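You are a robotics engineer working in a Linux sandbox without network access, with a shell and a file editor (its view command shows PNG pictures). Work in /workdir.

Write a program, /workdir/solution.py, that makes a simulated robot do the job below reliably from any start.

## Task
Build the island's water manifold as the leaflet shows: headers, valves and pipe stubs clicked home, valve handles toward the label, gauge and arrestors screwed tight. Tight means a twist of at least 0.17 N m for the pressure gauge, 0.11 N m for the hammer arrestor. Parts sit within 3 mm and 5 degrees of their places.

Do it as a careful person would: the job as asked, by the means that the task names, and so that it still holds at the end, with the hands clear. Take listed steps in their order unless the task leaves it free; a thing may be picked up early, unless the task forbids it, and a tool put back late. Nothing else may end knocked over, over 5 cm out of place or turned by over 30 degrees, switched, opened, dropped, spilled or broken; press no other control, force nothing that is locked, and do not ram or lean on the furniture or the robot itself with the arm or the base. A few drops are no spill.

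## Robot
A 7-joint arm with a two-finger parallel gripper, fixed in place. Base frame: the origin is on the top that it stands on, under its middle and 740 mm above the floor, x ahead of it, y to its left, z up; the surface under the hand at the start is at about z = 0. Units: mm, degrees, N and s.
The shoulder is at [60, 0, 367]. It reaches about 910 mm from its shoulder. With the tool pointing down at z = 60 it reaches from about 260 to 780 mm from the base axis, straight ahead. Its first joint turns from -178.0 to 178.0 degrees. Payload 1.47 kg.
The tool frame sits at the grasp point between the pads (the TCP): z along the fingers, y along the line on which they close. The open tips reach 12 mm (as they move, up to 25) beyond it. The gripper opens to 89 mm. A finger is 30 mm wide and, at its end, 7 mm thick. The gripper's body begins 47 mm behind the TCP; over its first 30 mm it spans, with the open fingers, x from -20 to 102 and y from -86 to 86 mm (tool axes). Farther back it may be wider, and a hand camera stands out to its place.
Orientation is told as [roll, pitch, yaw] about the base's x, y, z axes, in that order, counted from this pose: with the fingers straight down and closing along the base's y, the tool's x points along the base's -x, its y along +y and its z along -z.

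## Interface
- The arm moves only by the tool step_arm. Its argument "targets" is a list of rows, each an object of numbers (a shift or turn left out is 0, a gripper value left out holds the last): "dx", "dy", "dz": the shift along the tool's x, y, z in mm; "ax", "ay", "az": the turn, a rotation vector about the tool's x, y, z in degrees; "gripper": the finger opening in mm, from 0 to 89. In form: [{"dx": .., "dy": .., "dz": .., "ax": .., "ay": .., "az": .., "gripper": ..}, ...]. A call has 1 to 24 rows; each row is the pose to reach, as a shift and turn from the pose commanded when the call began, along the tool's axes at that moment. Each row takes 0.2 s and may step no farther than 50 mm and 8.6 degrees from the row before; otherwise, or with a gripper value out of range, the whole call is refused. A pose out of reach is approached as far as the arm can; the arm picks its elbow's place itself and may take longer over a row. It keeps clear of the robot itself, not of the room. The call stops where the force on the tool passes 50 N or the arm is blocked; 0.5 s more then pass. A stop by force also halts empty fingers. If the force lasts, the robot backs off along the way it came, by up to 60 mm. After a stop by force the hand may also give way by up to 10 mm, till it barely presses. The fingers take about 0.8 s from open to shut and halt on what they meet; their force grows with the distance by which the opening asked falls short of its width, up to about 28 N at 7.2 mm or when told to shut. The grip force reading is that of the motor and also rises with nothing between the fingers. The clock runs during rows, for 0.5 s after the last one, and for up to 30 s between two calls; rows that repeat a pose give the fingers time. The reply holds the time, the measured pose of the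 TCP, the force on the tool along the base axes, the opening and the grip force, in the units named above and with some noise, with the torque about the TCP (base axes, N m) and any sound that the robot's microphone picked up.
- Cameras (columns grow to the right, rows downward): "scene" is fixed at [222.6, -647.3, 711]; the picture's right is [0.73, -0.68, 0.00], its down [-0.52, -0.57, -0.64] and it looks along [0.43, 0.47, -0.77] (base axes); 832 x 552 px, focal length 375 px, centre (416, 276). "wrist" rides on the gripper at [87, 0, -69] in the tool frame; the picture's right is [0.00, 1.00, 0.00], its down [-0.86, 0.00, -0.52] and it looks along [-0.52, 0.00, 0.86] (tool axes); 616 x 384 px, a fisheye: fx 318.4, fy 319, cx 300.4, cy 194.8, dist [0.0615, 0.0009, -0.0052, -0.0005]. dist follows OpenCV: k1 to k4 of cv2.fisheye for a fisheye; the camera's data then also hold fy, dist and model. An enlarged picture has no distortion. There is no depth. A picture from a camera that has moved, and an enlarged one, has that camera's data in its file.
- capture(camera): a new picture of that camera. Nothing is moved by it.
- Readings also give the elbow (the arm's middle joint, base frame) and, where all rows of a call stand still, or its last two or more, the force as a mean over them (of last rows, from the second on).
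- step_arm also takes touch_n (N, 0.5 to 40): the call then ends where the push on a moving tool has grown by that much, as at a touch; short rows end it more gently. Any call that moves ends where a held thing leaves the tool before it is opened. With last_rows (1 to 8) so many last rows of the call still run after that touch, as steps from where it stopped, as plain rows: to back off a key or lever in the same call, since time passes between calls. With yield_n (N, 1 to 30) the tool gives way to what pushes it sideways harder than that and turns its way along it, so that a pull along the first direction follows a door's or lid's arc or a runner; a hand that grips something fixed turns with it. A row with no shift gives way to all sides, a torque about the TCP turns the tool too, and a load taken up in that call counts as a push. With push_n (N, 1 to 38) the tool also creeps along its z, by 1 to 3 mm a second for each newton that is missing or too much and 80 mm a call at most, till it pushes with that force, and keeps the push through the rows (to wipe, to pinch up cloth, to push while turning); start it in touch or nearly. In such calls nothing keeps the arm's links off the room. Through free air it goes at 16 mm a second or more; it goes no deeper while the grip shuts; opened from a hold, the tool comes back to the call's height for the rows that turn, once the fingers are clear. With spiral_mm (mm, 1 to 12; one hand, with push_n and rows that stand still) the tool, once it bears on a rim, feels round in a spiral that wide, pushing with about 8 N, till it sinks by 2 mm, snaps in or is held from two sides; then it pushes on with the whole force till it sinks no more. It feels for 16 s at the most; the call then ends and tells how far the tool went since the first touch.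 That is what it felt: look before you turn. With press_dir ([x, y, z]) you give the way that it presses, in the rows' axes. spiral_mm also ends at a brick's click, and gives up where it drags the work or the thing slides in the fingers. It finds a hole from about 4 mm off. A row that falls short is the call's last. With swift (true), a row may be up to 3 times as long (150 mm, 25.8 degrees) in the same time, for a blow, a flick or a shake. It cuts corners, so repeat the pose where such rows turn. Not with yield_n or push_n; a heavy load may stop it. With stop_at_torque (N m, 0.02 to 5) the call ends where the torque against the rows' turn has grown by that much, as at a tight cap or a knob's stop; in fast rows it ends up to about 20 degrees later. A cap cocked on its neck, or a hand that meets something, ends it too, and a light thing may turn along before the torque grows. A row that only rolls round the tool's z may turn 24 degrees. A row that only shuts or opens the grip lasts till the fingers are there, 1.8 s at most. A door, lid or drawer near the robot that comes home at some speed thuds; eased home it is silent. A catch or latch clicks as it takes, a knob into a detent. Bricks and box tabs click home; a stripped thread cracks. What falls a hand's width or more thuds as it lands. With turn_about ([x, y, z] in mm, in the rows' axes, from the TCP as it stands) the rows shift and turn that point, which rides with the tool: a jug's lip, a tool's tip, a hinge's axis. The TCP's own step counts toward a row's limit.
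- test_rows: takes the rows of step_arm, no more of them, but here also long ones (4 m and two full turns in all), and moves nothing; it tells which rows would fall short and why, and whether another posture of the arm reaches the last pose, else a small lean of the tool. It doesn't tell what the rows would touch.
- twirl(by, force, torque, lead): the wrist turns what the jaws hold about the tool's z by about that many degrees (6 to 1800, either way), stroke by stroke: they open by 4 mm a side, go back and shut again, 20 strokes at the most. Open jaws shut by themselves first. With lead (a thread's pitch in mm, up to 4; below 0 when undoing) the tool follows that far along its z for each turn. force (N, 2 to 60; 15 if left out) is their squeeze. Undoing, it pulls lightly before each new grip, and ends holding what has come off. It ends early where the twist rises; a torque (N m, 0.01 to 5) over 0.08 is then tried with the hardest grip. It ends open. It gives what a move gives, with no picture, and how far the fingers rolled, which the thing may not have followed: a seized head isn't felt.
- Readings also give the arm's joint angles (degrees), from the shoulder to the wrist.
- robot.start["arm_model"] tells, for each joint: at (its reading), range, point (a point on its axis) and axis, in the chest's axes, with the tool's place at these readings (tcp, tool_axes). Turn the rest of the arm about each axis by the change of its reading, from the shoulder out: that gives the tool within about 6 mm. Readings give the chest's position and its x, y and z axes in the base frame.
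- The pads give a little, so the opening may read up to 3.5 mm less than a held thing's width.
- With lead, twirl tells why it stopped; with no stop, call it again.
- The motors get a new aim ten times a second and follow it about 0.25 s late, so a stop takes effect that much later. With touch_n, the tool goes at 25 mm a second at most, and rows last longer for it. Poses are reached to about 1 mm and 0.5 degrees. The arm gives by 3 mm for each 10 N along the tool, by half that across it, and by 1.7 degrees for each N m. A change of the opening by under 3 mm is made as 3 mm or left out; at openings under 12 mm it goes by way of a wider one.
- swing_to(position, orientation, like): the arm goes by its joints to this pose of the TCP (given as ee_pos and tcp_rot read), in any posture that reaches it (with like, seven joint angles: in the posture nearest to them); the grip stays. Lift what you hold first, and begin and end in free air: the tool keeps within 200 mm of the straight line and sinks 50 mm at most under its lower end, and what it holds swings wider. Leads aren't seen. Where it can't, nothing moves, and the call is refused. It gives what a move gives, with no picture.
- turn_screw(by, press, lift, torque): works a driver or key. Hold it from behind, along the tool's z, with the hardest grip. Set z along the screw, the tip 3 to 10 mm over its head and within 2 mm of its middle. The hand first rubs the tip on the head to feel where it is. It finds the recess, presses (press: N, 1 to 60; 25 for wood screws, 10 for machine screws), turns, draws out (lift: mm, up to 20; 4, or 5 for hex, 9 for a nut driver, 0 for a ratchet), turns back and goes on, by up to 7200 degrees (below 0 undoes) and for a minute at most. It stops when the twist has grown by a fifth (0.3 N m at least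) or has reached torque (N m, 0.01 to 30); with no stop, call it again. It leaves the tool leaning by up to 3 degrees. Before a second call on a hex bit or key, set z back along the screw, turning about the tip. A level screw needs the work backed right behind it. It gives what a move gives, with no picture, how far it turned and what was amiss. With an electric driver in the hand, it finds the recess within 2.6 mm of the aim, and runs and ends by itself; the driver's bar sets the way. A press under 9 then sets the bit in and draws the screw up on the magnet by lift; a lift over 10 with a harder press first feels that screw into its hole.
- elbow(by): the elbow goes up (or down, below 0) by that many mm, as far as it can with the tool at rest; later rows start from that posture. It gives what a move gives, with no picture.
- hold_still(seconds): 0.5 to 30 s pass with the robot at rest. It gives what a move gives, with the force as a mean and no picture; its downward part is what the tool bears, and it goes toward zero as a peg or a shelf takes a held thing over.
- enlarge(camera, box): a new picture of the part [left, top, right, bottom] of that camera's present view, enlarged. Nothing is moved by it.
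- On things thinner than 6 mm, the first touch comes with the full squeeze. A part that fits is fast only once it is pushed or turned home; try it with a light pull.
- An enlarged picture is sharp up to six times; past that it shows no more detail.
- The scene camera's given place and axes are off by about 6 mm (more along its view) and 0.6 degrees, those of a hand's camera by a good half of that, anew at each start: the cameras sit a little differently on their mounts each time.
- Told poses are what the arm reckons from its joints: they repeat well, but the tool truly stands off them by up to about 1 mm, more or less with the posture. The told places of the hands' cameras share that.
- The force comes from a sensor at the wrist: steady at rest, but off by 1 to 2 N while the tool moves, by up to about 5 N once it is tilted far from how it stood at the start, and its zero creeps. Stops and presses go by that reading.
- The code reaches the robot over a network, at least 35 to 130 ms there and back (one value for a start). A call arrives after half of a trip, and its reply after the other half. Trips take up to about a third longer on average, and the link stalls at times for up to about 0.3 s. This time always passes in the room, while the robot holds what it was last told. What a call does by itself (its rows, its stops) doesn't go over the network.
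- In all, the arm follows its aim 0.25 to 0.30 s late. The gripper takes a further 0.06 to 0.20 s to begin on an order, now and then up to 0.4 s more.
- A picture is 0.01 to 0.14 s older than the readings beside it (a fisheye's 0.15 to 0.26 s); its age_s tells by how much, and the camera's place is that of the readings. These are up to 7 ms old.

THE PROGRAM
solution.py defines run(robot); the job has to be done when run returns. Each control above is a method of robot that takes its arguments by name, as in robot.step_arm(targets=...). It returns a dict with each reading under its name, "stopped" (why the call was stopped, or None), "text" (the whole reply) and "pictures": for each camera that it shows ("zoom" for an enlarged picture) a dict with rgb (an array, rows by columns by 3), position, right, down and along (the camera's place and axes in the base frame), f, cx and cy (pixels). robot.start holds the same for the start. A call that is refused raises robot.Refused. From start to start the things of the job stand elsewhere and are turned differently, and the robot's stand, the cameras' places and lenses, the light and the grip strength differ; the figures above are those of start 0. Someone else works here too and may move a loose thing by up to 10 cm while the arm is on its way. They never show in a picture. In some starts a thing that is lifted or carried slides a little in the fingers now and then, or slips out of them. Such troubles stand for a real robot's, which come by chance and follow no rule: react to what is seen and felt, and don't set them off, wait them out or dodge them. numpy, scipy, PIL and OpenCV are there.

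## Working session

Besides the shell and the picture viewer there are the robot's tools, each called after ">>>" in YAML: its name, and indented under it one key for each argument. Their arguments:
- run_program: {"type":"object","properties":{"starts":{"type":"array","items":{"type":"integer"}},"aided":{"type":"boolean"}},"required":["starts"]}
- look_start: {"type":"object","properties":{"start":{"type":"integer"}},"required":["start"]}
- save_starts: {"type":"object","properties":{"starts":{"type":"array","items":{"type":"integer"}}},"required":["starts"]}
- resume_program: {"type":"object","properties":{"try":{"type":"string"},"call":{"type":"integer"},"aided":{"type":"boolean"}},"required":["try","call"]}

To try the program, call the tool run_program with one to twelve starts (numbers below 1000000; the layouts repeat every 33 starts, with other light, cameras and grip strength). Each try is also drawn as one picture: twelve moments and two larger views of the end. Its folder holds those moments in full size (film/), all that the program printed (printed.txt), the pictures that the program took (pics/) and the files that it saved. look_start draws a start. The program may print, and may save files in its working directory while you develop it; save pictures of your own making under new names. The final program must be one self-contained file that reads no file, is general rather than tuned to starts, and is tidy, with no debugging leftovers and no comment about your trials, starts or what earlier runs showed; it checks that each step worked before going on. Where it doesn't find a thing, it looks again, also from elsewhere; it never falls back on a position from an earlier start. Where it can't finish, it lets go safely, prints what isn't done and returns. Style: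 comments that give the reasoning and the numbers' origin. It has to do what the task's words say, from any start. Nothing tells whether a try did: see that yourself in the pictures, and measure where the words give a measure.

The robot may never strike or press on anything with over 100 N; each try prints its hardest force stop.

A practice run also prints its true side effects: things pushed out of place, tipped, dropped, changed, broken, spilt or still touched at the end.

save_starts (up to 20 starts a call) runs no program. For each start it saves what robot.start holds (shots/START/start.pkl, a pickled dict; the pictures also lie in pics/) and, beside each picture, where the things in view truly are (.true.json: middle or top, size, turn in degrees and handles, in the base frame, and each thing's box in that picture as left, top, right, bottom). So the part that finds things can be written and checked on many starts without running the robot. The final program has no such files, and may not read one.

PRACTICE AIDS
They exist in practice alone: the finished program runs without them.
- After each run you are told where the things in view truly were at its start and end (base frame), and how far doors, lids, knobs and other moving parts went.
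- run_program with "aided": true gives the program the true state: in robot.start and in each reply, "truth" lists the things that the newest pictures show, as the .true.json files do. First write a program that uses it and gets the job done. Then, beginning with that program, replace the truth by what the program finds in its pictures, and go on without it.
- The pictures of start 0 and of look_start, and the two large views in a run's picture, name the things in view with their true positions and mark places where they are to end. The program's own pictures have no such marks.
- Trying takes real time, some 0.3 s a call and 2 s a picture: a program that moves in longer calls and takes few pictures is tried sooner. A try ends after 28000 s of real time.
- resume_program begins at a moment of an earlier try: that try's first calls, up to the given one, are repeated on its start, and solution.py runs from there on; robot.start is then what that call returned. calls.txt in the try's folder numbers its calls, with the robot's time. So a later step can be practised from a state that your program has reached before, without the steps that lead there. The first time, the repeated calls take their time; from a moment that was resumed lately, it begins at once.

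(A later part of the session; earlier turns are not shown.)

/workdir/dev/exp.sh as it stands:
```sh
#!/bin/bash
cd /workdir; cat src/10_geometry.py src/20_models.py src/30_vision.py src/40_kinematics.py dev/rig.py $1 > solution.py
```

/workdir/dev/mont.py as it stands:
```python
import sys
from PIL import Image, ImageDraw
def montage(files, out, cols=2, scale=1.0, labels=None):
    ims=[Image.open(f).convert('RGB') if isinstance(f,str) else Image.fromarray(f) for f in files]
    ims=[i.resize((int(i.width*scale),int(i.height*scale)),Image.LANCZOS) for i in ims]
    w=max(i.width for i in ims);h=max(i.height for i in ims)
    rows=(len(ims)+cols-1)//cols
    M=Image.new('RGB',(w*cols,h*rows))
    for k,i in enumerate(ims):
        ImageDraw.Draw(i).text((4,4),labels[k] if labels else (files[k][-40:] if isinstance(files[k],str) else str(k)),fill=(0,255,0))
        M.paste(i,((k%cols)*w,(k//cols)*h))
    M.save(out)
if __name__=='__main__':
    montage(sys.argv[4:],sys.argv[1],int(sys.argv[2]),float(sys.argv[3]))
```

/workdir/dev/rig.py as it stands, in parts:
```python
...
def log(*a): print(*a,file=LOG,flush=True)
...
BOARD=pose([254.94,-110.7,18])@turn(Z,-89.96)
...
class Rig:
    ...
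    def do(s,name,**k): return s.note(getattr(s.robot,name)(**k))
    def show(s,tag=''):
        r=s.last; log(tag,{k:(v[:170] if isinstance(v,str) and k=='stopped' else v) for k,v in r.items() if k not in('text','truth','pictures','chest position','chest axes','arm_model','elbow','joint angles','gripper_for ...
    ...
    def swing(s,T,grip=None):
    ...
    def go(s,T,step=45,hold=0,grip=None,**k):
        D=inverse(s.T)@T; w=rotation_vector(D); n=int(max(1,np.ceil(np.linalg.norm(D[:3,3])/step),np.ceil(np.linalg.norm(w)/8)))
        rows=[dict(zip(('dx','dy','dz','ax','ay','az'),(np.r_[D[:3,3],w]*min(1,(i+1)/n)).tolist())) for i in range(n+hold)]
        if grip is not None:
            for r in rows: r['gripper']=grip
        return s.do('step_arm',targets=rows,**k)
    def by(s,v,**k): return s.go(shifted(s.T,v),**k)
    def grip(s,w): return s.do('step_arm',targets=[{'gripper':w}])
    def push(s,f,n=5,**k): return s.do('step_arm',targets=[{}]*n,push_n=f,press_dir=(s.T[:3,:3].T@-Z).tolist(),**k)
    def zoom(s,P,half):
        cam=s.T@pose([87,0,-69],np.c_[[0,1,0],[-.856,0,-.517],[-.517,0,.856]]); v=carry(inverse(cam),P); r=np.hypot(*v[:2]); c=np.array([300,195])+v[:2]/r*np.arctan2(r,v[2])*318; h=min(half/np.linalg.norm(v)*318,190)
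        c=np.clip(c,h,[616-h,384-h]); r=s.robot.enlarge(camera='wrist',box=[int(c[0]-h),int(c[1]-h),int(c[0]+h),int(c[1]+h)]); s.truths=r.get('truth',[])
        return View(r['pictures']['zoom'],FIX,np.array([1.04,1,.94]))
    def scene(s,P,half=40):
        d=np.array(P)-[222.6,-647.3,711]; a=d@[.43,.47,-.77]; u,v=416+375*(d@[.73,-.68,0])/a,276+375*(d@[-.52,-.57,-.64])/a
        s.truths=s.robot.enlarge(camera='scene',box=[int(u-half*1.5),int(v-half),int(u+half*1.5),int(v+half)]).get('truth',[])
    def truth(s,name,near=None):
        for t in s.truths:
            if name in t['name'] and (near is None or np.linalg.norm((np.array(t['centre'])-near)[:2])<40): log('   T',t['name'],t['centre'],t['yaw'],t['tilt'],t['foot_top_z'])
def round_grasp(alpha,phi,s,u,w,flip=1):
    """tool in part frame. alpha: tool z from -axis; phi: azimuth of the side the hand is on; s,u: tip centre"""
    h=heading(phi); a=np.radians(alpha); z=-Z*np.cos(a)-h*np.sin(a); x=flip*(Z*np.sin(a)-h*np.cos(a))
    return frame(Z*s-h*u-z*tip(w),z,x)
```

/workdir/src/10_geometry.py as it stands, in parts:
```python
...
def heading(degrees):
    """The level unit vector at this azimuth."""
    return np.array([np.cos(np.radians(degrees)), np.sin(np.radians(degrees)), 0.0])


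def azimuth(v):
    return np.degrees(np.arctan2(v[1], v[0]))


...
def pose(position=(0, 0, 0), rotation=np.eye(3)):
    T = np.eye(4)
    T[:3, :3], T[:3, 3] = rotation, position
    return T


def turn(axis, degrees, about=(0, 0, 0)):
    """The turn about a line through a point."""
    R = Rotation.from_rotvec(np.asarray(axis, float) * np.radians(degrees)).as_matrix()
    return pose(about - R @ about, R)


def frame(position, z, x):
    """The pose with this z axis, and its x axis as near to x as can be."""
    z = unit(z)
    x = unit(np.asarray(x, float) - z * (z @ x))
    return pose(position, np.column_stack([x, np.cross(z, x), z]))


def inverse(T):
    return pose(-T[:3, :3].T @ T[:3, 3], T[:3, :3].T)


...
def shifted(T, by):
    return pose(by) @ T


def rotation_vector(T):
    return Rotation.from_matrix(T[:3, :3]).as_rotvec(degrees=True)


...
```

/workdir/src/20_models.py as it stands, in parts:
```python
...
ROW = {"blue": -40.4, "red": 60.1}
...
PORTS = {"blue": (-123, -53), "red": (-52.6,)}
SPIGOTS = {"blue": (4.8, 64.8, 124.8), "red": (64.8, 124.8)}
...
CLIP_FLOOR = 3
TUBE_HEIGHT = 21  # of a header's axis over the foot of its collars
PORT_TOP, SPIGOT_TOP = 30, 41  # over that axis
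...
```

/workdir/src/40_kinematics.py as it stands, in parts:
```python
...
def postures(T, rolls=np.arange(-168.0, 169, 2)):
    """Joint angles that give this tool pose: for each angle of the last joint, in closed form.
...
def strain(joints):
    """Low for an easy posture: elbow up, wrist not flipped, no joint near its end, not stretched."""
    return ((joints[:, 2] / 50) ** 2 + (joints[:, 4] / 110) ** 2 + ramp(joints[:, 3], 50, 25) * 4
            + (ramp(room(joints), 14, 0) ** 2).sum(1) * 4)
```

```bash
cd /workdir; cat $(ls -d runs/* | tail -1)/log.txt
```

```text
[ -53.5  -34.7   38.9  158.  -151.5  -50.3  141.4] [237.2  10.2 232.8]
over {'t': 111.2, 'ee_pos': [214.3, 12.9, 170.0], 'tcp_rot': [0.0, -0.2, -130.1], 'force': [0.0, 0.2, -0.6], 'mean force': [0.0, -0.08, -0.81], 'torque': [-0.02, -0.01, -0.01], 'width': 50.0}
[ -42.2  -18.6   37.1  162.3 -160.4  -34.5  107.1]
elbow {'t': 112.5, 'ee_pos': [214.5, 12.9, 169.9], 'tcp_rot': [-0.1, -0.2, -130.1], 'force': [-0.1, 0.2, -0.6], 'torque': [-0.02, -0.02, -0.01], 'width': 50.0, 'out of reach, approached as far as the arm can': 'row 1'}
[ -11.4  -13.9   13.4  161.1 -174.3  -32.7  127. ]
0 would fall short: row 14, 15, 16, 17, 18, 19, 20, 21 (row 14: joint 5, 7 at its end (1 is at the shoulder); short by 4.0 mm and 0.0 degrees; another posture of the arm reaches the last pose)
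30 would fall short: row 15, 16, 17, 18, 19, 20, 21 (row 15: joint 5 at its end (1 is at the shoulder); short by 4.0 mm and 0.0 degrees; another posture of the arm reaches the last pose)
60 would fall short: row 15, 16, 17, 18, 19, 20, 21 (row 15: joint 5 at its end (1 is at the shoulder); short by 4.0 mm and 0.0 degrees; another posture of the arm reaches the last pose)
90 would fall short: row 15, 16, 17, 18, 19, 20, 21 (row 15: joint 5 at its end (1 is at the shoulder); short by 4.0 mm and 0.0 degrees; no clear posture reaches the last pose from here; it does with the tool turned by [0.0, 15.0, 0.0] degrees about the base axes)
110 would fall short: row 15, 16, 17, 18, 19, 20, 21 (row 15: joint 5 at its end (1 is at the shoulder); short by 4.0 mm and 0.0 degrees; another posture of the arm reaches the last pose)
over {'t': 114.0, 'ee_pos': [213.9, 12.7, 134.9], 'tcp_rot': [0.0, -0.2, -130.1], 'force': [-0.1, 0.2, -0.4], 'mean force': [0.28, 0.17, -1.48], 'torque': [-0.02, -0.02, 0.0], 'width': 50.0}
[ -12.8   -6.1   15.9  162.2 -176.2  -23.9  129.6]
elbow {'t': 115.0, 'ee_pos': [213.9, 12.7, 135.0], 'tcp_rot': [0.0, -0.2, -130.1], 'force': [-0.1, 0.1, -0.5], 'torque': [-0.01, -0.03, 0.0], 'width': 50.0, 'out of reach, approached as far as the arm can': 'row 1'}
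[ -12.8   -6.1   15.9  162.1 -176.2  -24.   129.6]
touch {'t': 117.4, 'ee_pos': [214.0, 12.1, 114.4], 'tcp_rot': [0.0, 0.0, -130.1], 'force': [0.1, 0.2, -0.6], 'torque': [-0.06, -0.01, 0.0], 'width': 50.0, 'out of reach, approached as far as the arm can': 'row 9 (row 9: joint 5 at its end (1 is at the shoulder); short by 6.0 mm and 0.0 degrees)'}
[ -43.8   -1.5   46.8  162.4 -176.6  -18.7  129.9]
   T pressure gauge [215.0, 13.0, 92.0] -10.0 0 [66.0, 117.0]
```

```bash
cd /workdir; tail -4 runs/022_start0/calls.txt; cat > /tmp/e2.py <<'E'
import re,traceback
def run(robot):
    try: run2(robot)
    except Exception: log(traceback.format_exc()[-600:])
def run2(robot):
    a=Rig(robot); np.set_printoptions(precision=1); log(a.q,a.T[:3,3])
    S=BOARD@pose([PORTS['blue'][0],ROW['blue'],CLIP_FLOOR+TUBE_HEIGHT+PORT_TOP+25.5])@turn(Z,270)
    P=(S@round_grasp(0,0,0,0,50))[:3,3]
    a.grip(60); a.scene(S[:3,3],25); a.truth('pressure')
    a.go(frame(P+[0,0,15],-Z,heading(50)),hold=2); log(a.q); a.zoom(S[:3,3],50); a.truth('pressure')
    a.go(frame(P+[0,0,6],-Z,heading(50)),hold=2); log(a.q)
    a.grip(0); a.show('grip'); a.scene(S[:3,3],25); a.truth('pressure')
    a.push(6); a.show('push'); log(a.q); a.scene(S[:3,3],25); a.truth('pressure')
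    for i in range(2):
        r=a.do('twirl',by=1800,force=15,torque=.25,lead=1.4); a.show('twirl'); log(r['text'][-400:]); log(a.q); a.scene(S[:3,3],25); a.truth('pressure')
    a.by([0,0,100]); a.do('hold_still',seconds=.5)
E
dev/exp.sh /tmp/e2.py
```

```text
79 114.0 s step_arm
80 115.0 s elbow
81 117.4 s step_arm
82 117.4 s enlarge
```

>>> resume_program:
  try: "022_start0"
  call: 81
  aided: true

```text
start 0: the program ran to its end; ended at 257 s after 15 calls; force stops 0; side effects: none; picture: runs/023_start0/film.png
truly, at the start (base frame, mm): cold header middle [355.0, 150.0, 31.0], turned -2.0 degrees; hot header middle [281.0, 221.0, 31.0], turned -4.0 degrees; hammer arrestor middle [294.0, 121.0, 12.0], turned -80.0 degrees; hammer arrestor middle [464.0, 254.0, 13.0], turned -53.0 degrees; pressure gauge middle [353.0, 407.0, 26.0], turned -11.0 degrees; blue valve middle [415.0, -298.0, 13.0], turned 64.0 degrees; blue valve middle [280.0, -329.0, 13.0], turned -110.0 degrees; blue valve middle [412.0, -233.0, 13.0], turned 144.0 degrees; red valve middle [543.0, -411.0, 13.0], turned -157.0 degrees; red valve middle [396.0, -110.0, 13.0], turned -5.0 degrees; blue pipe stub middle [118.0, -429.0, 48.0], turned -102.0 degrees; blue pipe stub middle [216.0, -450.0, 48.0], turned -102.0 degrees; blue pipe stub middle [314.0, -471.0, 48.0], turned -102.0 degrees; red pipe stub middle [167.0, -439.0, 48.0], turned -102.0 degrees; red pipe stub middle [265.0, -460.0, 48.0], turned -102.0 degrees; gauge holder middle [310.0, 315.0, 12.0], turned -90.0 degrees
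truly, at the end (base frame, mm): cold header middle [215.0, -104.0, 52.0], turned -90.0 degrees; hot header middle [315.0, -140.0, 52.0], turned -90.0 degrees; hammer arrestor middle [294.0, 121.0, 12.0], turned -80.0 degrees; hammer arrestor middle [464.0, 254.0, 13.0], turned -53.0 degrees; pressure gauge middle [215.0, 13.0, 87.0], turned -142.0 degrees; blue valve middle [415.0, -298.0, 13.0], turned 64.0 degrees; blue valve middle [280.0, -329.0, 13.0], turned -110.0 degrees; blue valve middle [412.0, -233.0, 13.0], turned 144.0 degrees; red valve middle [543.0, -411.0, 13.0], turned -157.0 degrees; red valve middle [396.0, -110.0, 13.0], turned -5.0 degrees; blue pipe stub middle [118.0, -429.0, 48.0], turned -102.0 degrees; blue pipe stub middle [216.0, -450.0, 48.0], turned -102.0 degrees; blue pipe stub middle [314.0, -471.0, 48.0], turned -102.0 degrees; red pipe stub middle [167.0, -439.0, 48.0], turned -102.0 degrees; red pipe stub middle [265.0, -460.0, 48.0], turned -102.0 degrees; gauge holder middle [310.0, 315.0, 12.0], turned -90.0 degrees
```

```bash
cd /workdir; cat $(ls -d runs/* | tail -1)/log.txt
```

```text
[ -43.8   -1.5   46.8  162.4 -176.6  -18.7  129.9] [213.7  12.  114.6]
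   T pressure gauge [215.0, 13.0, 90.0] -10.0 0 [64.0, 115.0]
[ -42.3   -8.7   40.7  162.8 -166.2  -24.4  115.6]
   T pressure gauge [215.0, 13.0, 90.0] -10.0 0 [64.0, 115.0]
[ -44.1   -5.7   43.8  162.5 -169.4  -22.   119.8]
grip {'t': 123.0, 'ee_pos': [214.5, 12.3, 126.7], 'tcp_rot': [-0.1, -0.1, -130.1], 'force': [-1.4, 0.4, 4.6], 'mean force': [-0.89, 0.42, 2.72], 'torque': [-0.07, -0.01, -0.01], 'width': 50.0}
   T pressure gauge [215.0, 13.0, 90.0] -9.0 0 [64.0, 115.0]
push {'t': 124.7, 'ee_pos': [214.5, 12.3, 126.7], 'tcp_rot': [-0.1, -0.1, -130.1], 'force': [-1.6, -0.1, 5.2], 'mean force': [-1.67, -0.04, 5.82], 'torque': [-0.05, -0.02, -0.02], 'width': 50.0}
[ -44.1   -5.7   43.9  162.5 -169.5  -22.1  120. ]
   T pressure gauge [215.0, 13.0, 90.0] -9.0 0 [64.0, 115.0]
twirl {'t': 188.4, 'ee_pos': [214.2, 12.7, 122.6], 'tcp_rot': [0.1, 0.3, -150.6], 'force': [-0.3, 0.3, 0.3], 'mean force': [-0.19, 0.4, 0.18], 'torque': [-0.04, -0.05, 0.0], 'width': 74.0, 'fingers rolled': 440.0, 'strokes': 7}
: 188.4
ee_pos: [214.2, 12.7, 122.6]
tcp_rot: [0.1, 0.3, -150.6]
force: [-0.3, 0.3, 0.3]
mean force: [-0.19, 0.4, 0.18]
torque: [-0.04, -0.05, 0.0]
width: 74.0
gripper_force: 0.1
joint angles: [-53.0, -6.1, 51.2, 163.1, -166.2, -21.0, 135.8]
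elbow: [93.0, 24.0, 662.0]
chest position: [-0.2, 0.0, 366.9]
chest axes: [[1.0, 0.0, 0.0], [0.0, 1.0, 0.0], [0.0, 0.0, 1.0]]
fingers rolled: 440.0
strokes: 7
[ -53.    -6.1   51.2  163.1 -166.2  -21.   135.8]
   T pressure gauge [215.0, 13.0, 88.0] -90.0 0 [63.0, 114.0]
twirl {'t': 254.1, 'ee_pos': [215.5, 12.9, 120.6], 'tcp_rot': [0.1, 0.3, -141.5], 'force': [0.3, 0.5, 0.5], 'mean force': [-1.64, 2.33, -0.23], 'torque': [-0.06, 0.04, -0.01], 'width': 74.0, 'fingers rolled': 410.0, 'strokes': 7}
254.1
ee_pos: [215.5, 12.9, 120.6]
tcp_rot: [0.1, 0.3, -141.5]
force: [0.3, 0.5, 0.5]
mean force: [-1.64, 2.33, -0.23]
torque: [-0.06, 0.04, -0.01]
width: 74.0
gripper_force: 0.0
joint angles: [-60.3, -6.1, 58.0, 163.0, -164.8, -20.5, 124.8]
elbow: [96.9, 25.1, 661.1]
chest position: [-0.2, 0.0, 366.9]
chest axes: [[1.0, 0.0, 0.0], [0.0, 1.0, 0.0], [0.0, 0.0, 1.0]]
fingers rolled: 410.0
strokes: 7
[ -60.3   -6.1   58.   163.  -164.8  -20.5  124.8]
   T pressure gauge [215.0, 13.0, 87.0] -142.0 0 [61.0, 112.0]
```

```bash
cd /workdir; tail -7 runs/023_start0/calls.txt; cat > /tmp/e2.py <<'E'
import re,traceback,time
def run(robot):
    try: run2(robot)
    except Exception: log(traceback.format_exc()[-600:])
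def run2(robot):
    a=Rig(robot); np.set_printoptions(precision=1); log(a.q,a.T[:3,3])
    S=BOARD@pose([PORTS['blue'][0],ROW['blue'],CLIP_FLOOR+TUBE_HEIGHT+PORT_TOP+25.5])@turn(Z,270)
    P=(S@round_grasp(0,0,0,0,50))[:3,3]; P[2]=126
    for i in range(12):
        a.go(frame(P,-Z,heading(95)),grip=58,hold=1)
        a.grip(0); r=a.do('hold_still',seconds=.5); log('t',r['t'],r['torque'],r['mean force'],a.q)
        rows=[{'az':15*(k+1),'dz':1.4*15*(k+1)/360} for k in range(6)]
        r=a.do('step_arm',targets=rows,stop_at_torque=.15); a.show('stroke'); a.scene(S[:3,3],25); a.truth('pressure')
        if r['stopped']: break
        a.grip(58)
    for k in range(6):
        r=a.do('step_arm',targets=[{'az':2}]+[{'az':2}]*2); log(r['tcp_rot'],r['torque'],r.get('heard')); a.scene(S[:3,3],25); a.truth('pressure')
        if abs(r['torque'][2])>.3: break
    a.grip(58)
    a.by([0,0,100]); a.do('hold_still',seconds=.5)
E
dev/exp.sh /tmp/e2.py
```

```text
90 124.7 s enlarge
91 188.4 s twirl
92 188.4 s enlarge
93 254.1 s twirl
94 254.2 s enlarge
95 256.2 s step_arm
96 257.2 s hold_still
```

>>> resume_program:
  try: "023_start0"
  call: 93
  aided: true

```text
start 0: the program ran to its end; ended at 291 s after 32 calls; force stops 0; side effects: none; picture: runs/024_start0/film.png
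truly, at the start (base frame, mm): cold header middle [355.0, 150.0, 31.0], turned -2.0 degrees; hot header middle [281.0, 221.0, 31.0], turned -4.0 degrees; hammer arrestor middle [294.0, 121.0, 12.0], turned -80.0 degrees; hammer arrestor middle [464.0, 254.0, 13.0], turned -53.0 degrees; pressure gauge middle [353.0, 407.0, 26.0], turned -11.0 degrees; blue valve middle [415.0, -298.0, 13.0], turned 64.0 degrees; blue valve middle [280.0, -329.0, 13.0], turned -110.0 degrees; blue valve middle [412.0, -233.0, 13.0], turned 144.0 degrees; red valve middle [543.0, -411.0, 13.0], turned -157.0 degrees; red valve middle [396.0, -110.0, 13.0], turned -5.0 degrees; blue pipe stub middle [118.0, -429.0, 48.0], turned -102.0 degrees; blue pipe stub middle [216.0, -450.0, 48.0], turned -102.0 degrees; blue pipe stub middle [314.0, -471.0, 48.0], turned -102.0 degrees; red pipe stub middle [167.0, -439.0, 48.0], turned -102.0 degrees; red pipe stub middle [265.0, -460.0, 48.0], turned -102.0 degrees; gauge holder middle [310.0, 315.0, 12.0], turned -90.0 degrees
truly, at the end (base frame, mm): cold header middle [215.0, -104.0, 52.0], turned -90.0 degrees; hot header middle [315.0, -140.0, 52.0], turned -90.0 degrees; hammer arrestor middle [294.0, 121.0, 12.0], turned -80.0 degrees; hammer arrestor middle [464.0, 254.0, 13.0], turned -53.0 degrees; pressure gauge middle [215.0, 13.0, 86.0], turned -5.0 degrees; blue valve middle [415.0, -298.0, 13.0], turned 64.0 degrees; blue valve middle [280.0, -329.0, 13.0], turned -110.0 degrees; blue valve middle [412.0, -233.0, 13.0], turned 144.0 degrees; red valve middle [543.0, -411.0, 13.0], turned -157.0 degrees; red valve middle [396.0, -110.0, 13.0], turned -5.0 degrees; blue pipe stub middle [118.0, -429.0, 48.0], turned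 -102.0 degrees; blue pipe stub middle [216.0, -450.0, 48.0], turned -102.0 degrees; blue pipe stub middle [314.0, -471.0, 48.0], turned -102.0 degrees; red pipe stub middle [167.0, -439.0, 48.0], turned -102.0 degrees; red pipe stub middle [265.0, -460.0, 48.0], turned -102.0 degrees; gauge holder middle [310.0, 315.0, 12.0], turned -90.0 degrees
```

```bash
cd /workdir; cat $(ls -d runs/* | tail -1)/log.txt
```

```text
[ -60.3   -6.1   58.   163.  -164.8  -20.5  124.8] [215.4  12.6 120.9]
t 259.3 [-0.09, 0.03, 0.0] [2.31, -1.38, 0.36] [ -43.8   -6.    43.9  162.7 -169.4  -21.7   74.9]
stroke {'t': 261.6, 'ee_pos': [214.1, 12.8, 125.7], 'tcp_rot': [0.2, -0.2, -175.0], 'force': [0.6, 1.2, 0.3], 'torque': [-0.05, 0.0, -0.01], 'width': 50.0}
   T pressure gauge [215.0, 13.0, 86.0] 128.0 0 [61.0, 112.0]
t 268.8 [-0.06, -0.01, -0.01] [0.12, 0.39, 0.45] [ -35.9   -5.5   36.2  162.8 -171.1  -21.5   76.9]
stroke {'t': 271.0, 'ee_pos': [213.7, 12.8, 125.7], 'tcp_rot': [0.3, 0.2, -175.3], 'force': [-1.4, 4.4, 3.1], 'torque': [-0.26, -0.09, 0.04], 'width': 50.0}
   T pressure gauge [215.0, 13.0, 86.0] 37.0 0 [60.0, 111.0]
t 278.6 [-0.07, -0.03, -0.01] [-0.38, 0.56, 0.67] [ -36.9   -4.9   36.6  162.5 -171.2  -21.7   75.9]
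stroke {'stopped': 'stopped in row 4: the torque grew by the amount asked; the commanded pose is now the measured one', 't': 279.8, 'ee_pos': [214.1, 11.5, 125.8], 'tcp_rot': [0.1, 0.3, -115.4], 'force': [-0.2, 0.8, 0.9], 'torque': [-0.05, 0.01, -0.2], 'width': 50.0}
   T pressure gauge [215.0, 13.0, 86.0] 6.0 0 [60.0, 111.0]
[0.1, 0.3, -116.5] [-0.07, 0.0, 0.17] None
   T pressure gauge [215.0, 13.0, 86.0] 5.0 0 [60.0, 111.0]
[0.1, 0.3, -118.4] [-0.06, 0.02, 0.21] None
   T pressure gauge [215.0, 13.0, 86.0] 3.0 0 [60.0, 111.0]
[0.1, 0.3, -120.5] [-0.1, 0.03, 0.22] None
   T pressure gauge [215.0, 13.0, 86.0] 1.0 0 [60.0, 111.0]
[0.1, 0.3, -122.4] [-0.09, 0.01, 0.24] None
   T pressure gauge [215.0, 13.0, 86.0] -1.0 0 [60.0, 111.0]
[0.1, 0.2, -124.3] [-0.07, 0.04, 0.25] None
   T pressure gauge [215.0, 13.0, 86.0] -3.0 0 [60.0, 111.0]
[0.1, 0.2, -126.2] [-0.06, 0.02, 0.29] None
   T pressure gauge [215.0, 13.0, 86.0] -5.0 0 [60.0, 111.0]
```

```bash
cd /workdir
tail -6 runs/024_start0/calls.txt; cat > /tmp/e2.py <<'E'
import re,traceback,time
def run(robot):
    try: run2(robot)
    except Exception: log(traceback.format_exc()[-600:])
def run2(robot):
    a=Rig(robot); np.set_printoptions(precision=1); log(a.q,a.T[:3,3])
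    S=BOARD@pose([PORTS['blue'][0],ROW['blue'],CLIP_FLOOR+TUBE_HEIGHT+PORT_TOP+25.5])@turn(Z,270)
    for k in range(11):
        r=a.do('step_arm',targets=[{'az':5}]+[{'az':5}]*2); log(r['tcp_rot'],r['torque'],r.get('heard'),r['stopped']); a.scene(S[:3,3],25); a.truth('pressure')
    a.grip(58)
    a.by([0,0,100]); a.do('hold_still',seconds=.5)
E
dev/exp.sh /tmp/e2.py
```

```text
120 286.3 s enlarge
121 287.6 s step_arm
122 287.6 s enlarge
123 288.9 s step_arm
124 290.1 s step_arm
125 291.1 s hold_still
```

>>> resume_program:
  try: "024_start0"
  call: 121
  aided: true

```text
start 0: the program ran to its end; ended at 305 s after 25 calls; force stops 0; side effects: none; picture: runs/025_start0/film.png
truly, at the start (base frame, mm): cold header middle [355.0, 150.0, 31.0], turned -2.0 degrees; hot header middle [281.0, 221.0, 31.0], turned -4.0 degrees; hammer arrestor middle [294.0, 121.0, 12.0], turned -80.0 degrees; hammer arrestor middle [464.0, 254.0, 13.0], turned -53.0 degrees; pressure gauge middle [353.0, 407.0, 26.0], turned -11.0 degrees; blue valve middle [415.0, -298.0, 13.0], turned 64.0 degrees; blue valve middle [280.0, -329.0, 13.0], turned -110.0 degrees; blue valve middle [412.0, -233.0, 13.0], turned 144.0 degrees; red valve middle [543.0, -411.0, 13.0], turned -157.0 degrees; red valve middle [396.0, -110.0, 13.0], turned -5.0 degrees; blue pipe stub middle [118.0, -429.0, 48.0], turned -102.0 degrees; blue pipe stub middle [216.0, -450.0, 48.0], turned -102.0 degrees; blue pipe stub middle [314.0, -471.0, 48.0], turned -102.0 degrees; red pipe stub middle [167.0, -439.0, 48.0], turned -102.0 degrees; red pipe stub middle [265.0, -460.0, 48.0], turned -102.0 degrees; gauge holder middle [310.0, 315.0, 12.0], turned -90.0 degrees
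truly, at the end (base frame, mm): cold header middle [215.0, -104.0, 52.0], turned -90.0 degrees; hot header middle [315.0, -140.0, 52.0], turned -90.0 degrees; hammer arrestor middle [294.0, 121.0, 12.0], turned -80.0 degrees; hammer arrestor middle [464.0, 254.0, 13.0], turned -53.0 degrees; pressure gauge middle [215.0, 13.0, 86.0], turned -9.0 degrees; blue valve middle [415.0, -298.0, 13.0], turned 64.0 degrees; blue valve middle [280.0, -329.0, 13.0], turned -110.0 degrees; blue valve middle [412.0, -233.0, 13.0], turned 144.0 degrees; red valve middle [543.0, -411.0, 13.0], turned -157.0 degrees; red valve middle [396.0, -110.0, 13.0], turned -5.0 degrees; blue pipe stub middle [118.0, -429.0, 48.0], turned -102.0 degrees; blue pipe stub middle [216.0, -450.0, 48.0], turned -102.0 degrees; blue pipe stub middle [314.0, -471.0, 48.0], turned -102.0 degrees; red pipe stub middle [167.0, -439.0, 48.0], turned -102.0 degrees; red pipe stub middle [265.0, -460.0, 48.0], turned -102.0 degrees; gauge holder middle [310.0, 315.0, 12.0], turned -90.0 degrees
```

```bash
cd /workdir; cat $(ls -d runs/* | tail -1)/log.txt
```

```text
[ -46.1   -6.2   44.7  163.  -167.7  -21.7  113.1] [213.8  11.5 125.9]
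[0.1, 0.2, -131.2] [-0.11, -0.03, 0.36] None None
   T pressure gauge [215.0, 13.0, 86.0] -10.0 0 [60.0, 111.0]
[0.1, 0.2, -135.8] [-0.05, 0.05, 0.55] None None
   T pressure gauge [215.0, 13.0, 86.0] -10.0 0 [60.0, 111.0]
[-0.1, 0.2, -141.2] [-0.04, 0.02, 0.29] None None
   T pressure gauge [215.0, 13.0, 86.0] -10.0 0 [60.0, 111.0]
[-0.2, 0.0, -145.4] [-0.07, 0.02, 0.74] None None
   T pressure gauge [215.0, 13.0, 86.0] -10.0 0 [60.0, 111.0]
[-0.5, 0.3, -150.1] [-0.1, 0.03, 0.88] None None
   T pressure gauge [215.0, 13.0, 86.0] -10.0 0 [60.0, 111.0]
[-0.4, 0.2, -155.4] [-0.03, 0.07, 0.74] None None
   T pressure gauge [215.0, 13.0, 86.0] -10.0 0 [60.0, 111.0]
[-0.4, 0.0, -160.7] [-0.03, 0.07, 0.58] None None
   T pressure gauge [215.0, 13.0, 86.0] -10.0 0 [60.0, 111.0]
[-0.3, 0.0, -165.9] [-0.1, 0.03, 0.58] None None
   T pressure gauge [215.0, 13.0, 86.0] -10.0 0 [60.0, 111.0]
[-0.4, -0.2, -171.4] [-0.17, 0.0, 0.3] None None
   T pressure gauge [215.0, 13.0, 86.0] -10.0 0 [60.0, 111.0]
[-0.2, -0.1, -175.5] [0.05, 0.11, 0.74] None None
   T pressure gauge [215.0, 13.0, 86.0] -10.0 0 [60.0, 111.0]
[-0.2, -0.1, -175.8] [-0.06, 0.06, -0.18] None stopped in row 1: the arm was blocked (arm near the robot's body); the commanded pose is now the measured one
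   T pressure gauge [215.0, 13.0, 86.0] -9.0 0 [60.0, 111.0]
```

```bash
cd /workdir
cat > /tmp/e2.py <<'E'
import re,traceback,time
def run(robot):
    try: run2(robot)
    except Exception: log(traceback.format_exc()[-600:])
def run2(robot):
    a=Rig(robot); np.set_printoptions(precision=1); log(a.q,a.T[:3,3])
    A=frame([463.5,252.5,12.5],heading(126.9),Z)
    G=round_grasp(50,0,5,1.4,25,-1)
    a.swing(A@G@pose([0,0,-90]),50); a.zoom(A[:3,3],70); a.truth('arrestor')
    a.go(A@G,touch_n=8,hold=1); a.show('down'); a.grip(0); a.show('grip'); a.by([0,0,150],hold=2); a.show('up')
    a.zoom((a.T@inverse(G))[:3,3],70); a.truth('arrestor'); log((a.T@inverse(G))[:3,2:].T)
    S=BOARD@pose([PORTS['red'][0],ROW['red'],CLIP_FLOOR+TUBE_HEIGHT+PORT_TOP+49])
    best=[]
    for h in range(0,360,15):
        Q=postures(S@turn(Z,h)@G)
        if len(Q): best.append((round(strain(Q).min(),2),h,round(azimuth(-(S@turn(Z,h)@G)[:3,2]))))
    log(best); h=min(best)[1]; S=S@turn(Z,h)
    a.swing(shifted(S@G,[0,0,100])); a.go(shifted(S@G,[0,0,10]),hold=2); a.show('over'); a.zoom(S[:3,3]-[0,0,30],60); a.truth('arrestor',S[:3,3]); log(S[:3,3])
    a.by([0,0,-25],step=3,touch_n=3); a.show('touch'); log((a.T@inverse(G))[:3,2:].T); a.zoom(S[:3,3]-[0,0,30],60); a.truth('arrestor',S[:3,3])
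    a.grip(40); a.go(a.T@pose([0,0,-60]),hold=2); a.zoom(S[:3,3],70); a.truth('arrestor',S[:3,3])
E
dev/exp.sh /tmp/e2.py
```

```text
(no output)
```

>>> resume_program:
  try: "024_start0"
  call: 125
  aided: true

```text
start 0: the program ran to its end; ended at 326 s after 25 calls; force stops 0; side effects: none; picture: runs/026_start0/film.png
truly, at the start (base frame, mm): cold header middle [355.0, 150.0, 31.0], turned -2.0 degrees; hot header middle [281.0, 221.0, 31.0], turned -4.0 degrees; hammer arrestor middle [294.0, 121.0, 12.0], turned -80.0 degrees; hammer arrestor middle [464.0, 254.0, 13.0], turned -53.0 degrees; pressure gauge middle [353.0, 407.0, 26.0], turned -11.0 degrees; blue valve middle [415.0, -298.0, 13.0], turned 64.0 degrees; blue valve middle [280.0, -329.0, 13.0], turned -110.0 degrees; blue valve middle [412.0, -233.0, 13.0], turned 144.0 degrees; red valve middle [543.0, -411.0, 13.0], turned -157.0 degrees; red valve middle [396.0, -110.0, 13.0], turned -5.0 degrees; blue pipe stub middle [118.0, -429.0, 48.0], turned -102.0 degrees; blue pipe stub middle [216.0, -450.0, 48.0], turned -102.0 degrees; blue pipe stub middle [314.0, -471.0, 48.0], turned -102.0 degrees; red pipe stub middle [167.0, -439.0, 48.0], turned -102.0 degrees; red pipe stub middle [265.0, -460.0, 48.0], turned -102.0 degrees; gauge holder middle [310.0, 315.0, 12.0], turned -90.0 degrees
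truly, at the end (base frame, mm): cold header middle [215.0, -104.0, 52.0], turned -90.0 degrees; hot header middle [315.0, -140.0, 52.0], turned -90.0 degrees; hammer arrestor middle [294.0, 121.0, 12.0], turned -80.0 degrees; hammer arrestor middle [315.0, -57.0, 113.0], turned -19.0 degrees; pressure gauge middle [215.0, 13.0, 86.0], turned -5.0 degrees; blue valve middle [415.0, -298.0, 13.0], turned 64.0 degrees; blue valve middle [280.0, -329.0, 13.0], turned -110.0 degrees; blue valve middle [412.0, -233.0, 13.0], turned 144.0 degrees; red valve middle [543.0, -411.0, 13.0], turned -157.0 degrees; red valve middle [396.0, -110.0, 13.0], turned -5.0 degrees; blue pipe stub middle [118.0, -429.0, 48.0], turned -102.0 degrees; blue pipe stub middle [216.0, -450.0, 48.0], turned -102.0 degrees; blue pipe stub middle [314.0, -471.0, 48.0], turned -102.0 degrees; red pipe stub middle [167.0, -439.0, 48.0], turned -102.0 degrees; red pipe stub middle [265.0, -460.0, 48.0], turned -102.0 degrees; manifold leaflet middle [564.0, -126.0, 133.0], turned -90.0 degrees
```

```bash
cd /workdir; d=$(ls -d runs/* | tail -1); cat $d/log.txt; python3 dev/mont.py /tmp/m.png 3 0.6 $d/pics/*zoom.png
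```

```text
[ -39.8  -29.6   30.3  159.2 -160.3  -48.5  100.5] [214.3  11.1 225.9]
swing [ 56.   34.5   0.2 113.8 -46.3  57.3 144. ] [ 0.3 -0.  -0.4  0.3 -0.  -0.4 -0.1] [-0.1 -0.2 -0.6]
   T hammer arrestor [294.0, 121.0, 12.0] -80.0 90 [-6.0, 30.0]
   T hammer arrestor [464.0, 254.0, 13.0] -53.0 90 [0.0, 25.0]
down {'t': 306.8, 'ee_pos': [451.4, 269.0, 31.2], 'tcp_rot': [-0.1, 39.9, 126.5], 'force': [0.1, 0.8, 0.1], 'torque': [-0.09, -0.01, -0.06], 'width': 50.0}
grip {'t': 308.2, 'ee_pos': [451.0, 269.1, 31.1], 'tcp_rot': [0.0, 39.9, 126.6], 'force': [0.1, 0.9, 0.0], 'mean force': [0.16, 0.8, 0.06], 'torque': [-0.1, -0.03, -0.03], 'width': 24.8}
up {'t': 310.0, 'ee_pos': [450.2, 269.4, 180.8], 'tcp_rot': [0.0, 39.9, 126.6], 'force': [0.2, 0.7, -0.9], 'mean force': [-0.01, 0.57, -0.37], 'torque': [-0.09, 0.01, -0.06], 'width': 24.8}
   T hammer arrestor [294.0, 121.0, 12.0] -80.0 90 [-6.0, 30.0]
   T hammer arrestor [462.0, 253.0, 162.0] -143.0 90 [149.0, 176.0]
[[ -0.6   0.8   0. ]
 [462.7 252.6 163.1]]
[(np.float64(0.11), 0, -90), (np.float64(0.07), 15, -75), (np.float64(0.04), 30, -60), (np.float64(0.02), 45, -45), (np.float64(0.01), 60, -30), (np.float64(0.0), 75, -15), (np.float64(0.0), 90, 0), (np.float64(0.01), 105, 15), (np.float64(0.03), 120, 30), (np.float64(0.06), 135, 45), (np.float64(0.1), 150, 60), (np.float64(0.19), 165, 75), (np.float64(0.32), 180, 90), (np.float64(0.41), 195, 105), (np.float64(0.87), 210, 120), (np.float64(2.63), 225, 135), (np.float64(4.29), 240, 150), (np.float64(7.23), 270, -180), (np.float64(2.83), 285, -165), (np.float64(0.83), 300, -150), (np.float64(0.49), 315, -135), (np.float64(0.47), 330, -120), (np.float64(0.22), 345, -105)]
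swing [-20.   13.4   6.6 120.5   0.   96.2   2. ] [ 1.9 -0.1 -2.1  0.1  0.3  0.  -0.3] [-0.5  0.2 -0.1]
over {'t': 321.0, 'ee_pos': [332.6, -62.6, 152.1], 'tcp_rot': [0.1, -49.9, 165.0], 'force': [-0.2, 0.7, -0.1], 'mean force': [0.11, 0.61, -0.93], 'torque': [-0.1, -0.1, 0.08], 'width': 24.8}
   T hammer arrestor [315.0, -58.0, 132.0] -19.0 0 [83.0, 181.0]
[315.  -58.1 121. ]
touch {'stopped': "stopped in row 8: the force on the tool changed by as much as was asked; the commanded pose now lies on the row's line, as far along as the tool got", 't': 323.4, 'ee_pos': [332.8, -61.9, 133.5], 'tcp_rot': [0.1, -50.0, 165.0], 'force': [-0.2, 1.3, 1.2], 'torque': [-0.11, -0.08, 0.09], 'width': 24.8}
[[  0.    0.    1. ]
 [315.7 -57.4 112.5]]
   T hammer arrestor [315.0, -57.0, 113.0] -19.0 0 [64.0, 162.0]
   T hammer arrestor [315.0, -57.0, 113.0] -19.0 0 [64.0, 162.0]
```

View /tmp/m.png

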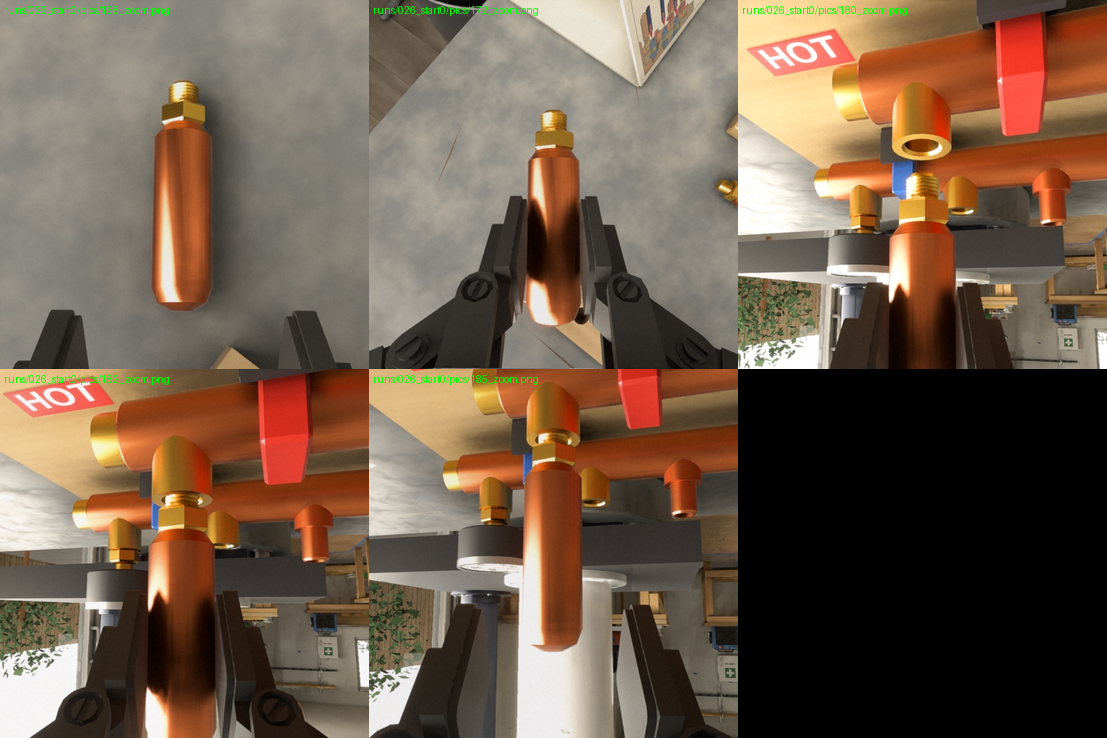

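```bash
cd /workdir
tail -1 runs/026_start0/calls.txt; cat > /tmp/e2.py <<'E'
import re,traceback,time
def run(robot):
    try: run2(robot)
    except Exception: log(traceback.format_exc()[-600:])
def run2(robot):
    a=Rig(robot); np.set_printoptions(precision=1); log(a.q,a.T[:3,3])
    S=BOARD@pose([PORTS['red'][0],ROW['red'],CLIP_FLOOR+TUBE_HEIGHT+PORT_TOP+49-8])
    P=(S@round_grasp(0,0,20,0,25))[:3,3]
    a.by([0,0,60]); a.swing(frame(P+[0,0,70],-Z,heading(60)),45)
    a.go(frame(P,-Z,heading(60)),hold=1,touch_n=5); T0=a.T.copy()
    for i in range(14):
        t=a.last['t']; a.grip(0); t1=a.last['t']
        rows=[{'az':20*(k+1),'dz':1.4*20*(k+1)/360} for k in range(6)]
        r=a.do('step_arm',targets=rows,stop_at_torque=.1); log(t1-t,r['t']-t1,r['torque'],r['force'],r['stopped'],a.q); a.scene(S[:3,3],25); a.truth('arrestor',S[:3,3])
        if r['stopped']: break
        D=inverse(a.T)@shifted(frame(P,-Z,heading(60)),[0,0,-.47*(i+1)]); w=rotation_vector(D)
        a.do('step_arm',targets=[{'gripper':34}]+[dict(zip(('dx','dy','dz','ax','ay','az'),(np.r_[D[:3,3],w]*(k+1)/6).tolist())) for k in range(6)]) if np.linalg.norm(w[:2])<.001 else a.do('step_arm',targets=[{'gripper':34}]+[dict(dx=D[0,3],dy=D[1,3],dz=D[2,3])]+[dict(dx=D[0,3],dy=D[1,3],dz=D[2,3],az=-20*(k+1)) for k in range(6)])
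    for k in range(9):
        r=a.do('step_arm',targets=[{'az':4}]*3); log(r['tcp_rot'],r['torque'],r.get('heard')); a.scene(S[:3,3],25); a.truth('arrestor',S[:3,3])
    a.grip(45); a.by([0,0,80])
    V=frame([276.4,-337.1,13.15],heading(69.5+90),heading(69.5)); phi=90 if V[2,1]>0 else -90
    G=round_grasp(50,phi,8+15*np.sin(np.radians(50)),1.8,26,-1)
    S=BOARD@pose([SPIGOTS['blue'][0],ROW['blue'],CLIP_FLOOR+TUBE_HEIGHT+SPIGOT_TOP+30])@turn(Z,-90)
    log('hand side',-(S@G)[:3,2])
    if (S@G)[1,2]<0:
        V=V@turn(X,180); phi=-phi; G=round_grasp(50,phi,8+15*np.sin(np.radians(50)),1.8,26,-1)
    a.swing(V@G@pose([0,0,-90]),60); a.zoom(V[:3,3],60); a.truth('valve',V[:3,3])
    a.go(V@G,touch_n=8,hold=1); a.show('down'); a.grip(0); a.show('grip'); a.by([0,0,150],hold=2); a.show('up')
    a.zoom((a.T@inverse(G))[:3,3],60); a.truth('valve',V[:3,3]); log((a.T@inverse(G))[:3,2:].T)
    a.swing(shifted(S@G,[0,0,100])); a.go(shifted(S@G,[0,0,10]),hold=2); a.show('over'); log(a.q); a.zoom(S[:3,3]-[0,0,20],60); a.truth('valve',S[:3,3]); log(S[:3,3])
    a.by([0,0,-45],step=3,touch_n=3); a.show('touch'); log((a.T@inverse(G))[:3,2:].T); a.zoom(S[:3,3]-[0,0,20],60); a.truth('valve',S[:3,3])
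E
dev/exp.sh /tmp/e2.py
```

```text
150 326.1 s enlarge
```

>>> resume_program:
  try: "026_start0"
  call: 149
  aided: true

```text
start 0: the program ran to its end; ended at 415 s after 68 calls; force stops 0; side effects: water valve2 is still touched; picture: runs/027_start0/film.png
truly, at the start (base frame, mm): cold header middle [355.0, 150.0, 31.0], turned -2.0 degrees; hot header middle [281.0, 221.0, 31.0], turned -4.0 degrees; hammer arrestor middle [294.0, 121.0, 12.0], turned -80.0 degrees; hammer arrestor middle [464.0, 254.0, 13.0], turned -53.0 degrees; pressure gauge middle [353.0, 407.0, 26.0], turned -11.0 degrees; blue valve middle [415.0, -298.0, 13.0], turned 64.0 degrees; blue valve middle [280.0, -329.0, 13.0], turned -110.0 degrees; blue valve middle [412.0, -233.0, 13.0], turned 144.0 degrees; red valve middle [543.0, -411.0, 13.0], turned -157.0 degrees; red valve middle [396.0, -110.0, 13.0], turned -5.0 degrees; blue pipe stub middle [118.0, -429.0, 48.0], turned -102.0 degrees; blue pipe stub middle [216.0, -450.0, 48.0], turned -102.0 degrees; blue pipe stub middle [314.0, -471.0, 48.0], turned -102.0 degrees; red pipe stub middle [167.0, -439.0, 48.0], turned -102.0 degrees; red pipe stub middle [265.0, -460.0, 48.0], turned -102.0 degrees; gauge holder middle [310.0, 315.0, 12.0], turned -90.0 degrees
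truly, at the end (base frame, mm): cold header middle [215.0, -104.0, 52.0], turned -90.0 degrees; hot header middle [315.0, -140.0, 52.0], turned -90.0 degrees; hammer arrestor middle [294.0, 121.0, 12.0], turned -80.0 degrees; hammer arrestor middle [315.0, -57.0, 112.0], turned 33.0 degrees; pressure gauge middle [215.0, 13.0, 86.0], turned -5.0 degrees; blue valve middle [415.0, -298.0, 13.0], turned 64.0 degrees; blue valve middle [207.0, -115.0, 112.0], turned -87.0 degrees; blue valve middle [412.0, -233.0, 13.0], turned 144.0 degrees; red valve middle [543.0, -411.0, 13.0], turned -157.0 degrees; red valve middle [396.0, -110.0, 13.0], turned -5.0 degrees; blue pipe stub middle [118.0, -429.0, 48.0], turned -102.0 degrees; blue pipe stub middle [216.0, -450.0, 48.0], turned -102.0 degrees; blue pipe stub middle [314.0, -471.0, 48.0], turned -102.0 degrees; red pipe stub middle [167.0, -439.0, 48.0], turned -102.0 degrees; red pipe stub middle [265.0, -460.0, 48.0], turned -102.0 degrees; pipe holder middle [216.0, -450.0, 15.0], turned -102.0 degrees
```

```bash
cd /workdir; d=$(ls -d runs/* | tail -1); cat $d/log.txt | cut -c1-420; python3 dev/mont.py /tmp/m.png 4 0.5 $(ls $d/pics/*zoom.png | tail -4)
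```

```text
[-17.3  28.3   3.7 111.4  -0.4  90.3   2. ] [377.  -74.6 172.6]
swing [-107.5  -32.6   75.3  141.2 -140.6  -55.2   60. ] [-0.6 -1.  -0.2  0.3  1.1 -0.7 -1.5] [-0.1 -0.   0. ]
1.400000000000034 2.599999999999966 [0.19, -0.04, 0.01] [-3.0, 6.4, 1.5] None [-121.2  -59.1   85.8  149.9 -110.2  -65.9  151.9]
   T hammer arrestor [315.0, -57.0, 113.0] -139.0 0 [64.0, 162.0]
1.1999999999999886 1.8000000000000114 [0.22, 0.06, 0.02] [-2.0, 10.8, 1.8] None [-121.5  -59.2   86.   150.  -110.   -66.2  151.4]
   T hammer arrestor [315.0, -57.0, 113.0] 102.0 0 [64.0, 162.0]
1.1999999999999886 2.2000000000000455 [0.33, -0.09, 0.01] [-6.5, 16.0, 2.9] None [-122.1  -59.2   86.3  149.7 -110.3  -66.8  151.6]
   T hammer arrestor [315.0, -57.0, 112.0] -2.0 0 [63.0, 161.0]
1.3000000000000114 1.1999999999999886 [-0.14, 0.1, -0.01] [-1.1, 0.9, 1.1] stopped in row 3: the torque grew by the amount asked; the commanded pose is now the measured one [-121.9  -40.8   89.8  147.5 -122.9  -50.9   78.1]
   T hammer arrestor [315.0, -57.0, 112.0] 69.0 0 [63.0, 161.0]
[-0.7, -0.4, -159.2] [-0.09, 0.01, 0.0] None
   T hammer arrestor [315.0, -57.0, 112.0] 65.0 0 [63.0, 161.0]
[-0.7, -0.5, -163.1] [-0.14, -0.04, 0.03] None
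   T hammer arrestor [315.0, -57.0, 112.0] 61.0 0 [63.0, 161.0]
[-0.7, -0.5, -167.0] [-0.14, -0.07, 0.03] None
   T hammer arrestor [315.0, -57.0, 112.0] 57.0 0 [63.0, 161.0]
[-0.7, -0.4, -171.2] [-0.13, -0.03, 0.02] None
   T hammer arrestor [315.0, -57.0, 112.0] 53.0 0 [63.0, 161.0]
[-0.7, -0.4, -175.1] [-0.13, -0.02, 0.04] None
   T hammer arrestor [315.0, -57.0, 112.0] 49.0 0 [63.0, 161.0]
[-0.7, -0.4, -179.1] [-0.16, 0.0, 0.04] None
   T hammer arrestor [315.0, -57.0, 112.0] 45.0 0 [63.0, 161.0]
[-0.7, -0.5, 176.9] [-0.19, -0.05, 0.04] None
   T hammer arrestor [315.0, -57.0, 112.0] 41.0 0 [63.0, 161.0]
[-0.7, -0.7, 172.8] [-0.03, -0.08, 0.03] None
   T hammer arrestor [315.0, -57.0, 112.0] 37.0 0 [63.0, 161.0]
[-0.7, -0.7, 168.8] [-0.2, -0.04, 0.04] None
   T hammer arrestor [315.0, -57.0, 112.0] 33.0 0 [63.0, 161.0]
hand side [-0.   0.8  0.6]
swing [-37.6  50.5  -7.9  83.3  -9.2  83.6 160. ] [ 1.6  0.1 -2.   0.3  1.3 -0.3 -0.7] [-0.4  0.4 -0.5]
   T blue valve [280.0, -329.0, 13.0] -110.0 90 [-2.0, 29.0]
down {'t': 397.0, 'ee_pos': [309.4, -349.8, 31.1], 'tcp_rot': [-0.2, 39.8, -20.7], 'force': [-0.1, 0.8, 0.7], 'torque': [-0.11, -0.08, 0.07], 'width': 60.5}
grip {'t': 398.4, 'ee_pos': [309.6, -349.8, 31.4], 'tcp_rot': [-0.1, 40.1, -20.6], 'force': [-0.1, 0.6, 0.8], 'mean force': [-0.14, 0.71, 0.87], 'torque': [-0.11, -0.08, 0.07], 'width': 25.2}
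up {'t': 400.2, 'ee_pos': [309.5, -350.1, 181.4], 'tcp_rot': [-0.1, 40.1, -20.6], 'force': [-0.2, 0.8, -0.1], 'mean force': [-0.41, 0.89, 0.58], 'torque': [-0.12, -0.09, 0.06], 'width': 25.2}
   T blue valve [279.0, -329.0, 164.0] -114.0 90 [148.0, 179.0]
[[   0.9   -0.4   -0. ]
 [ 276.3 -337.7  164.2]]
swing [-52.7  -6.9 -11.5 144.6  18.6  88.9  18. ] [ 1.2  0.  -1.1  0.   0.  -0.1  0.4] [ 0.6  0.1 -0.4]
over {'t': 412.8, 'ee_pos': [214.0, -132.9, 158.3], 'tcp_rot': [-0.2, -50.0, 90.2], 'force': [-0.1, 0.7, 0.3], 'mean force': [0.22, 0.28, -0.58], 'torque': [-0.17, -0.01, -0.02], 'width': 25.2}
[-50.5   7.8 -12.6 147.   22.5  73.8  10.1]
   T blue valve [206.0, -115.0, 123.0] -86.0 2 [92.0, 153.0]
[ 214.5 -115.5  113. ]
touch {'stopped': "stopped in row 6: the force on the tool changed by as much as was asked; the commanded pose now lies on the row's line, as far along as the tool got", 't': 414.6, 'ee_pos': [215.0, -133.4, 147.2], 'tcp_rot': [-0.1, -50.1, 90.2], 'force': [0.2, 0.8, 0.1], 'torque': [-0.16, 0.01, 0.02], 'width': 24.8}
[[  -0.    -0.     1. ]
 [ 215.  -116.1  111.8]]
   T blue valve [207.0, -115.0, 112.0] -87.0 1 [81.0, 142.0]
```

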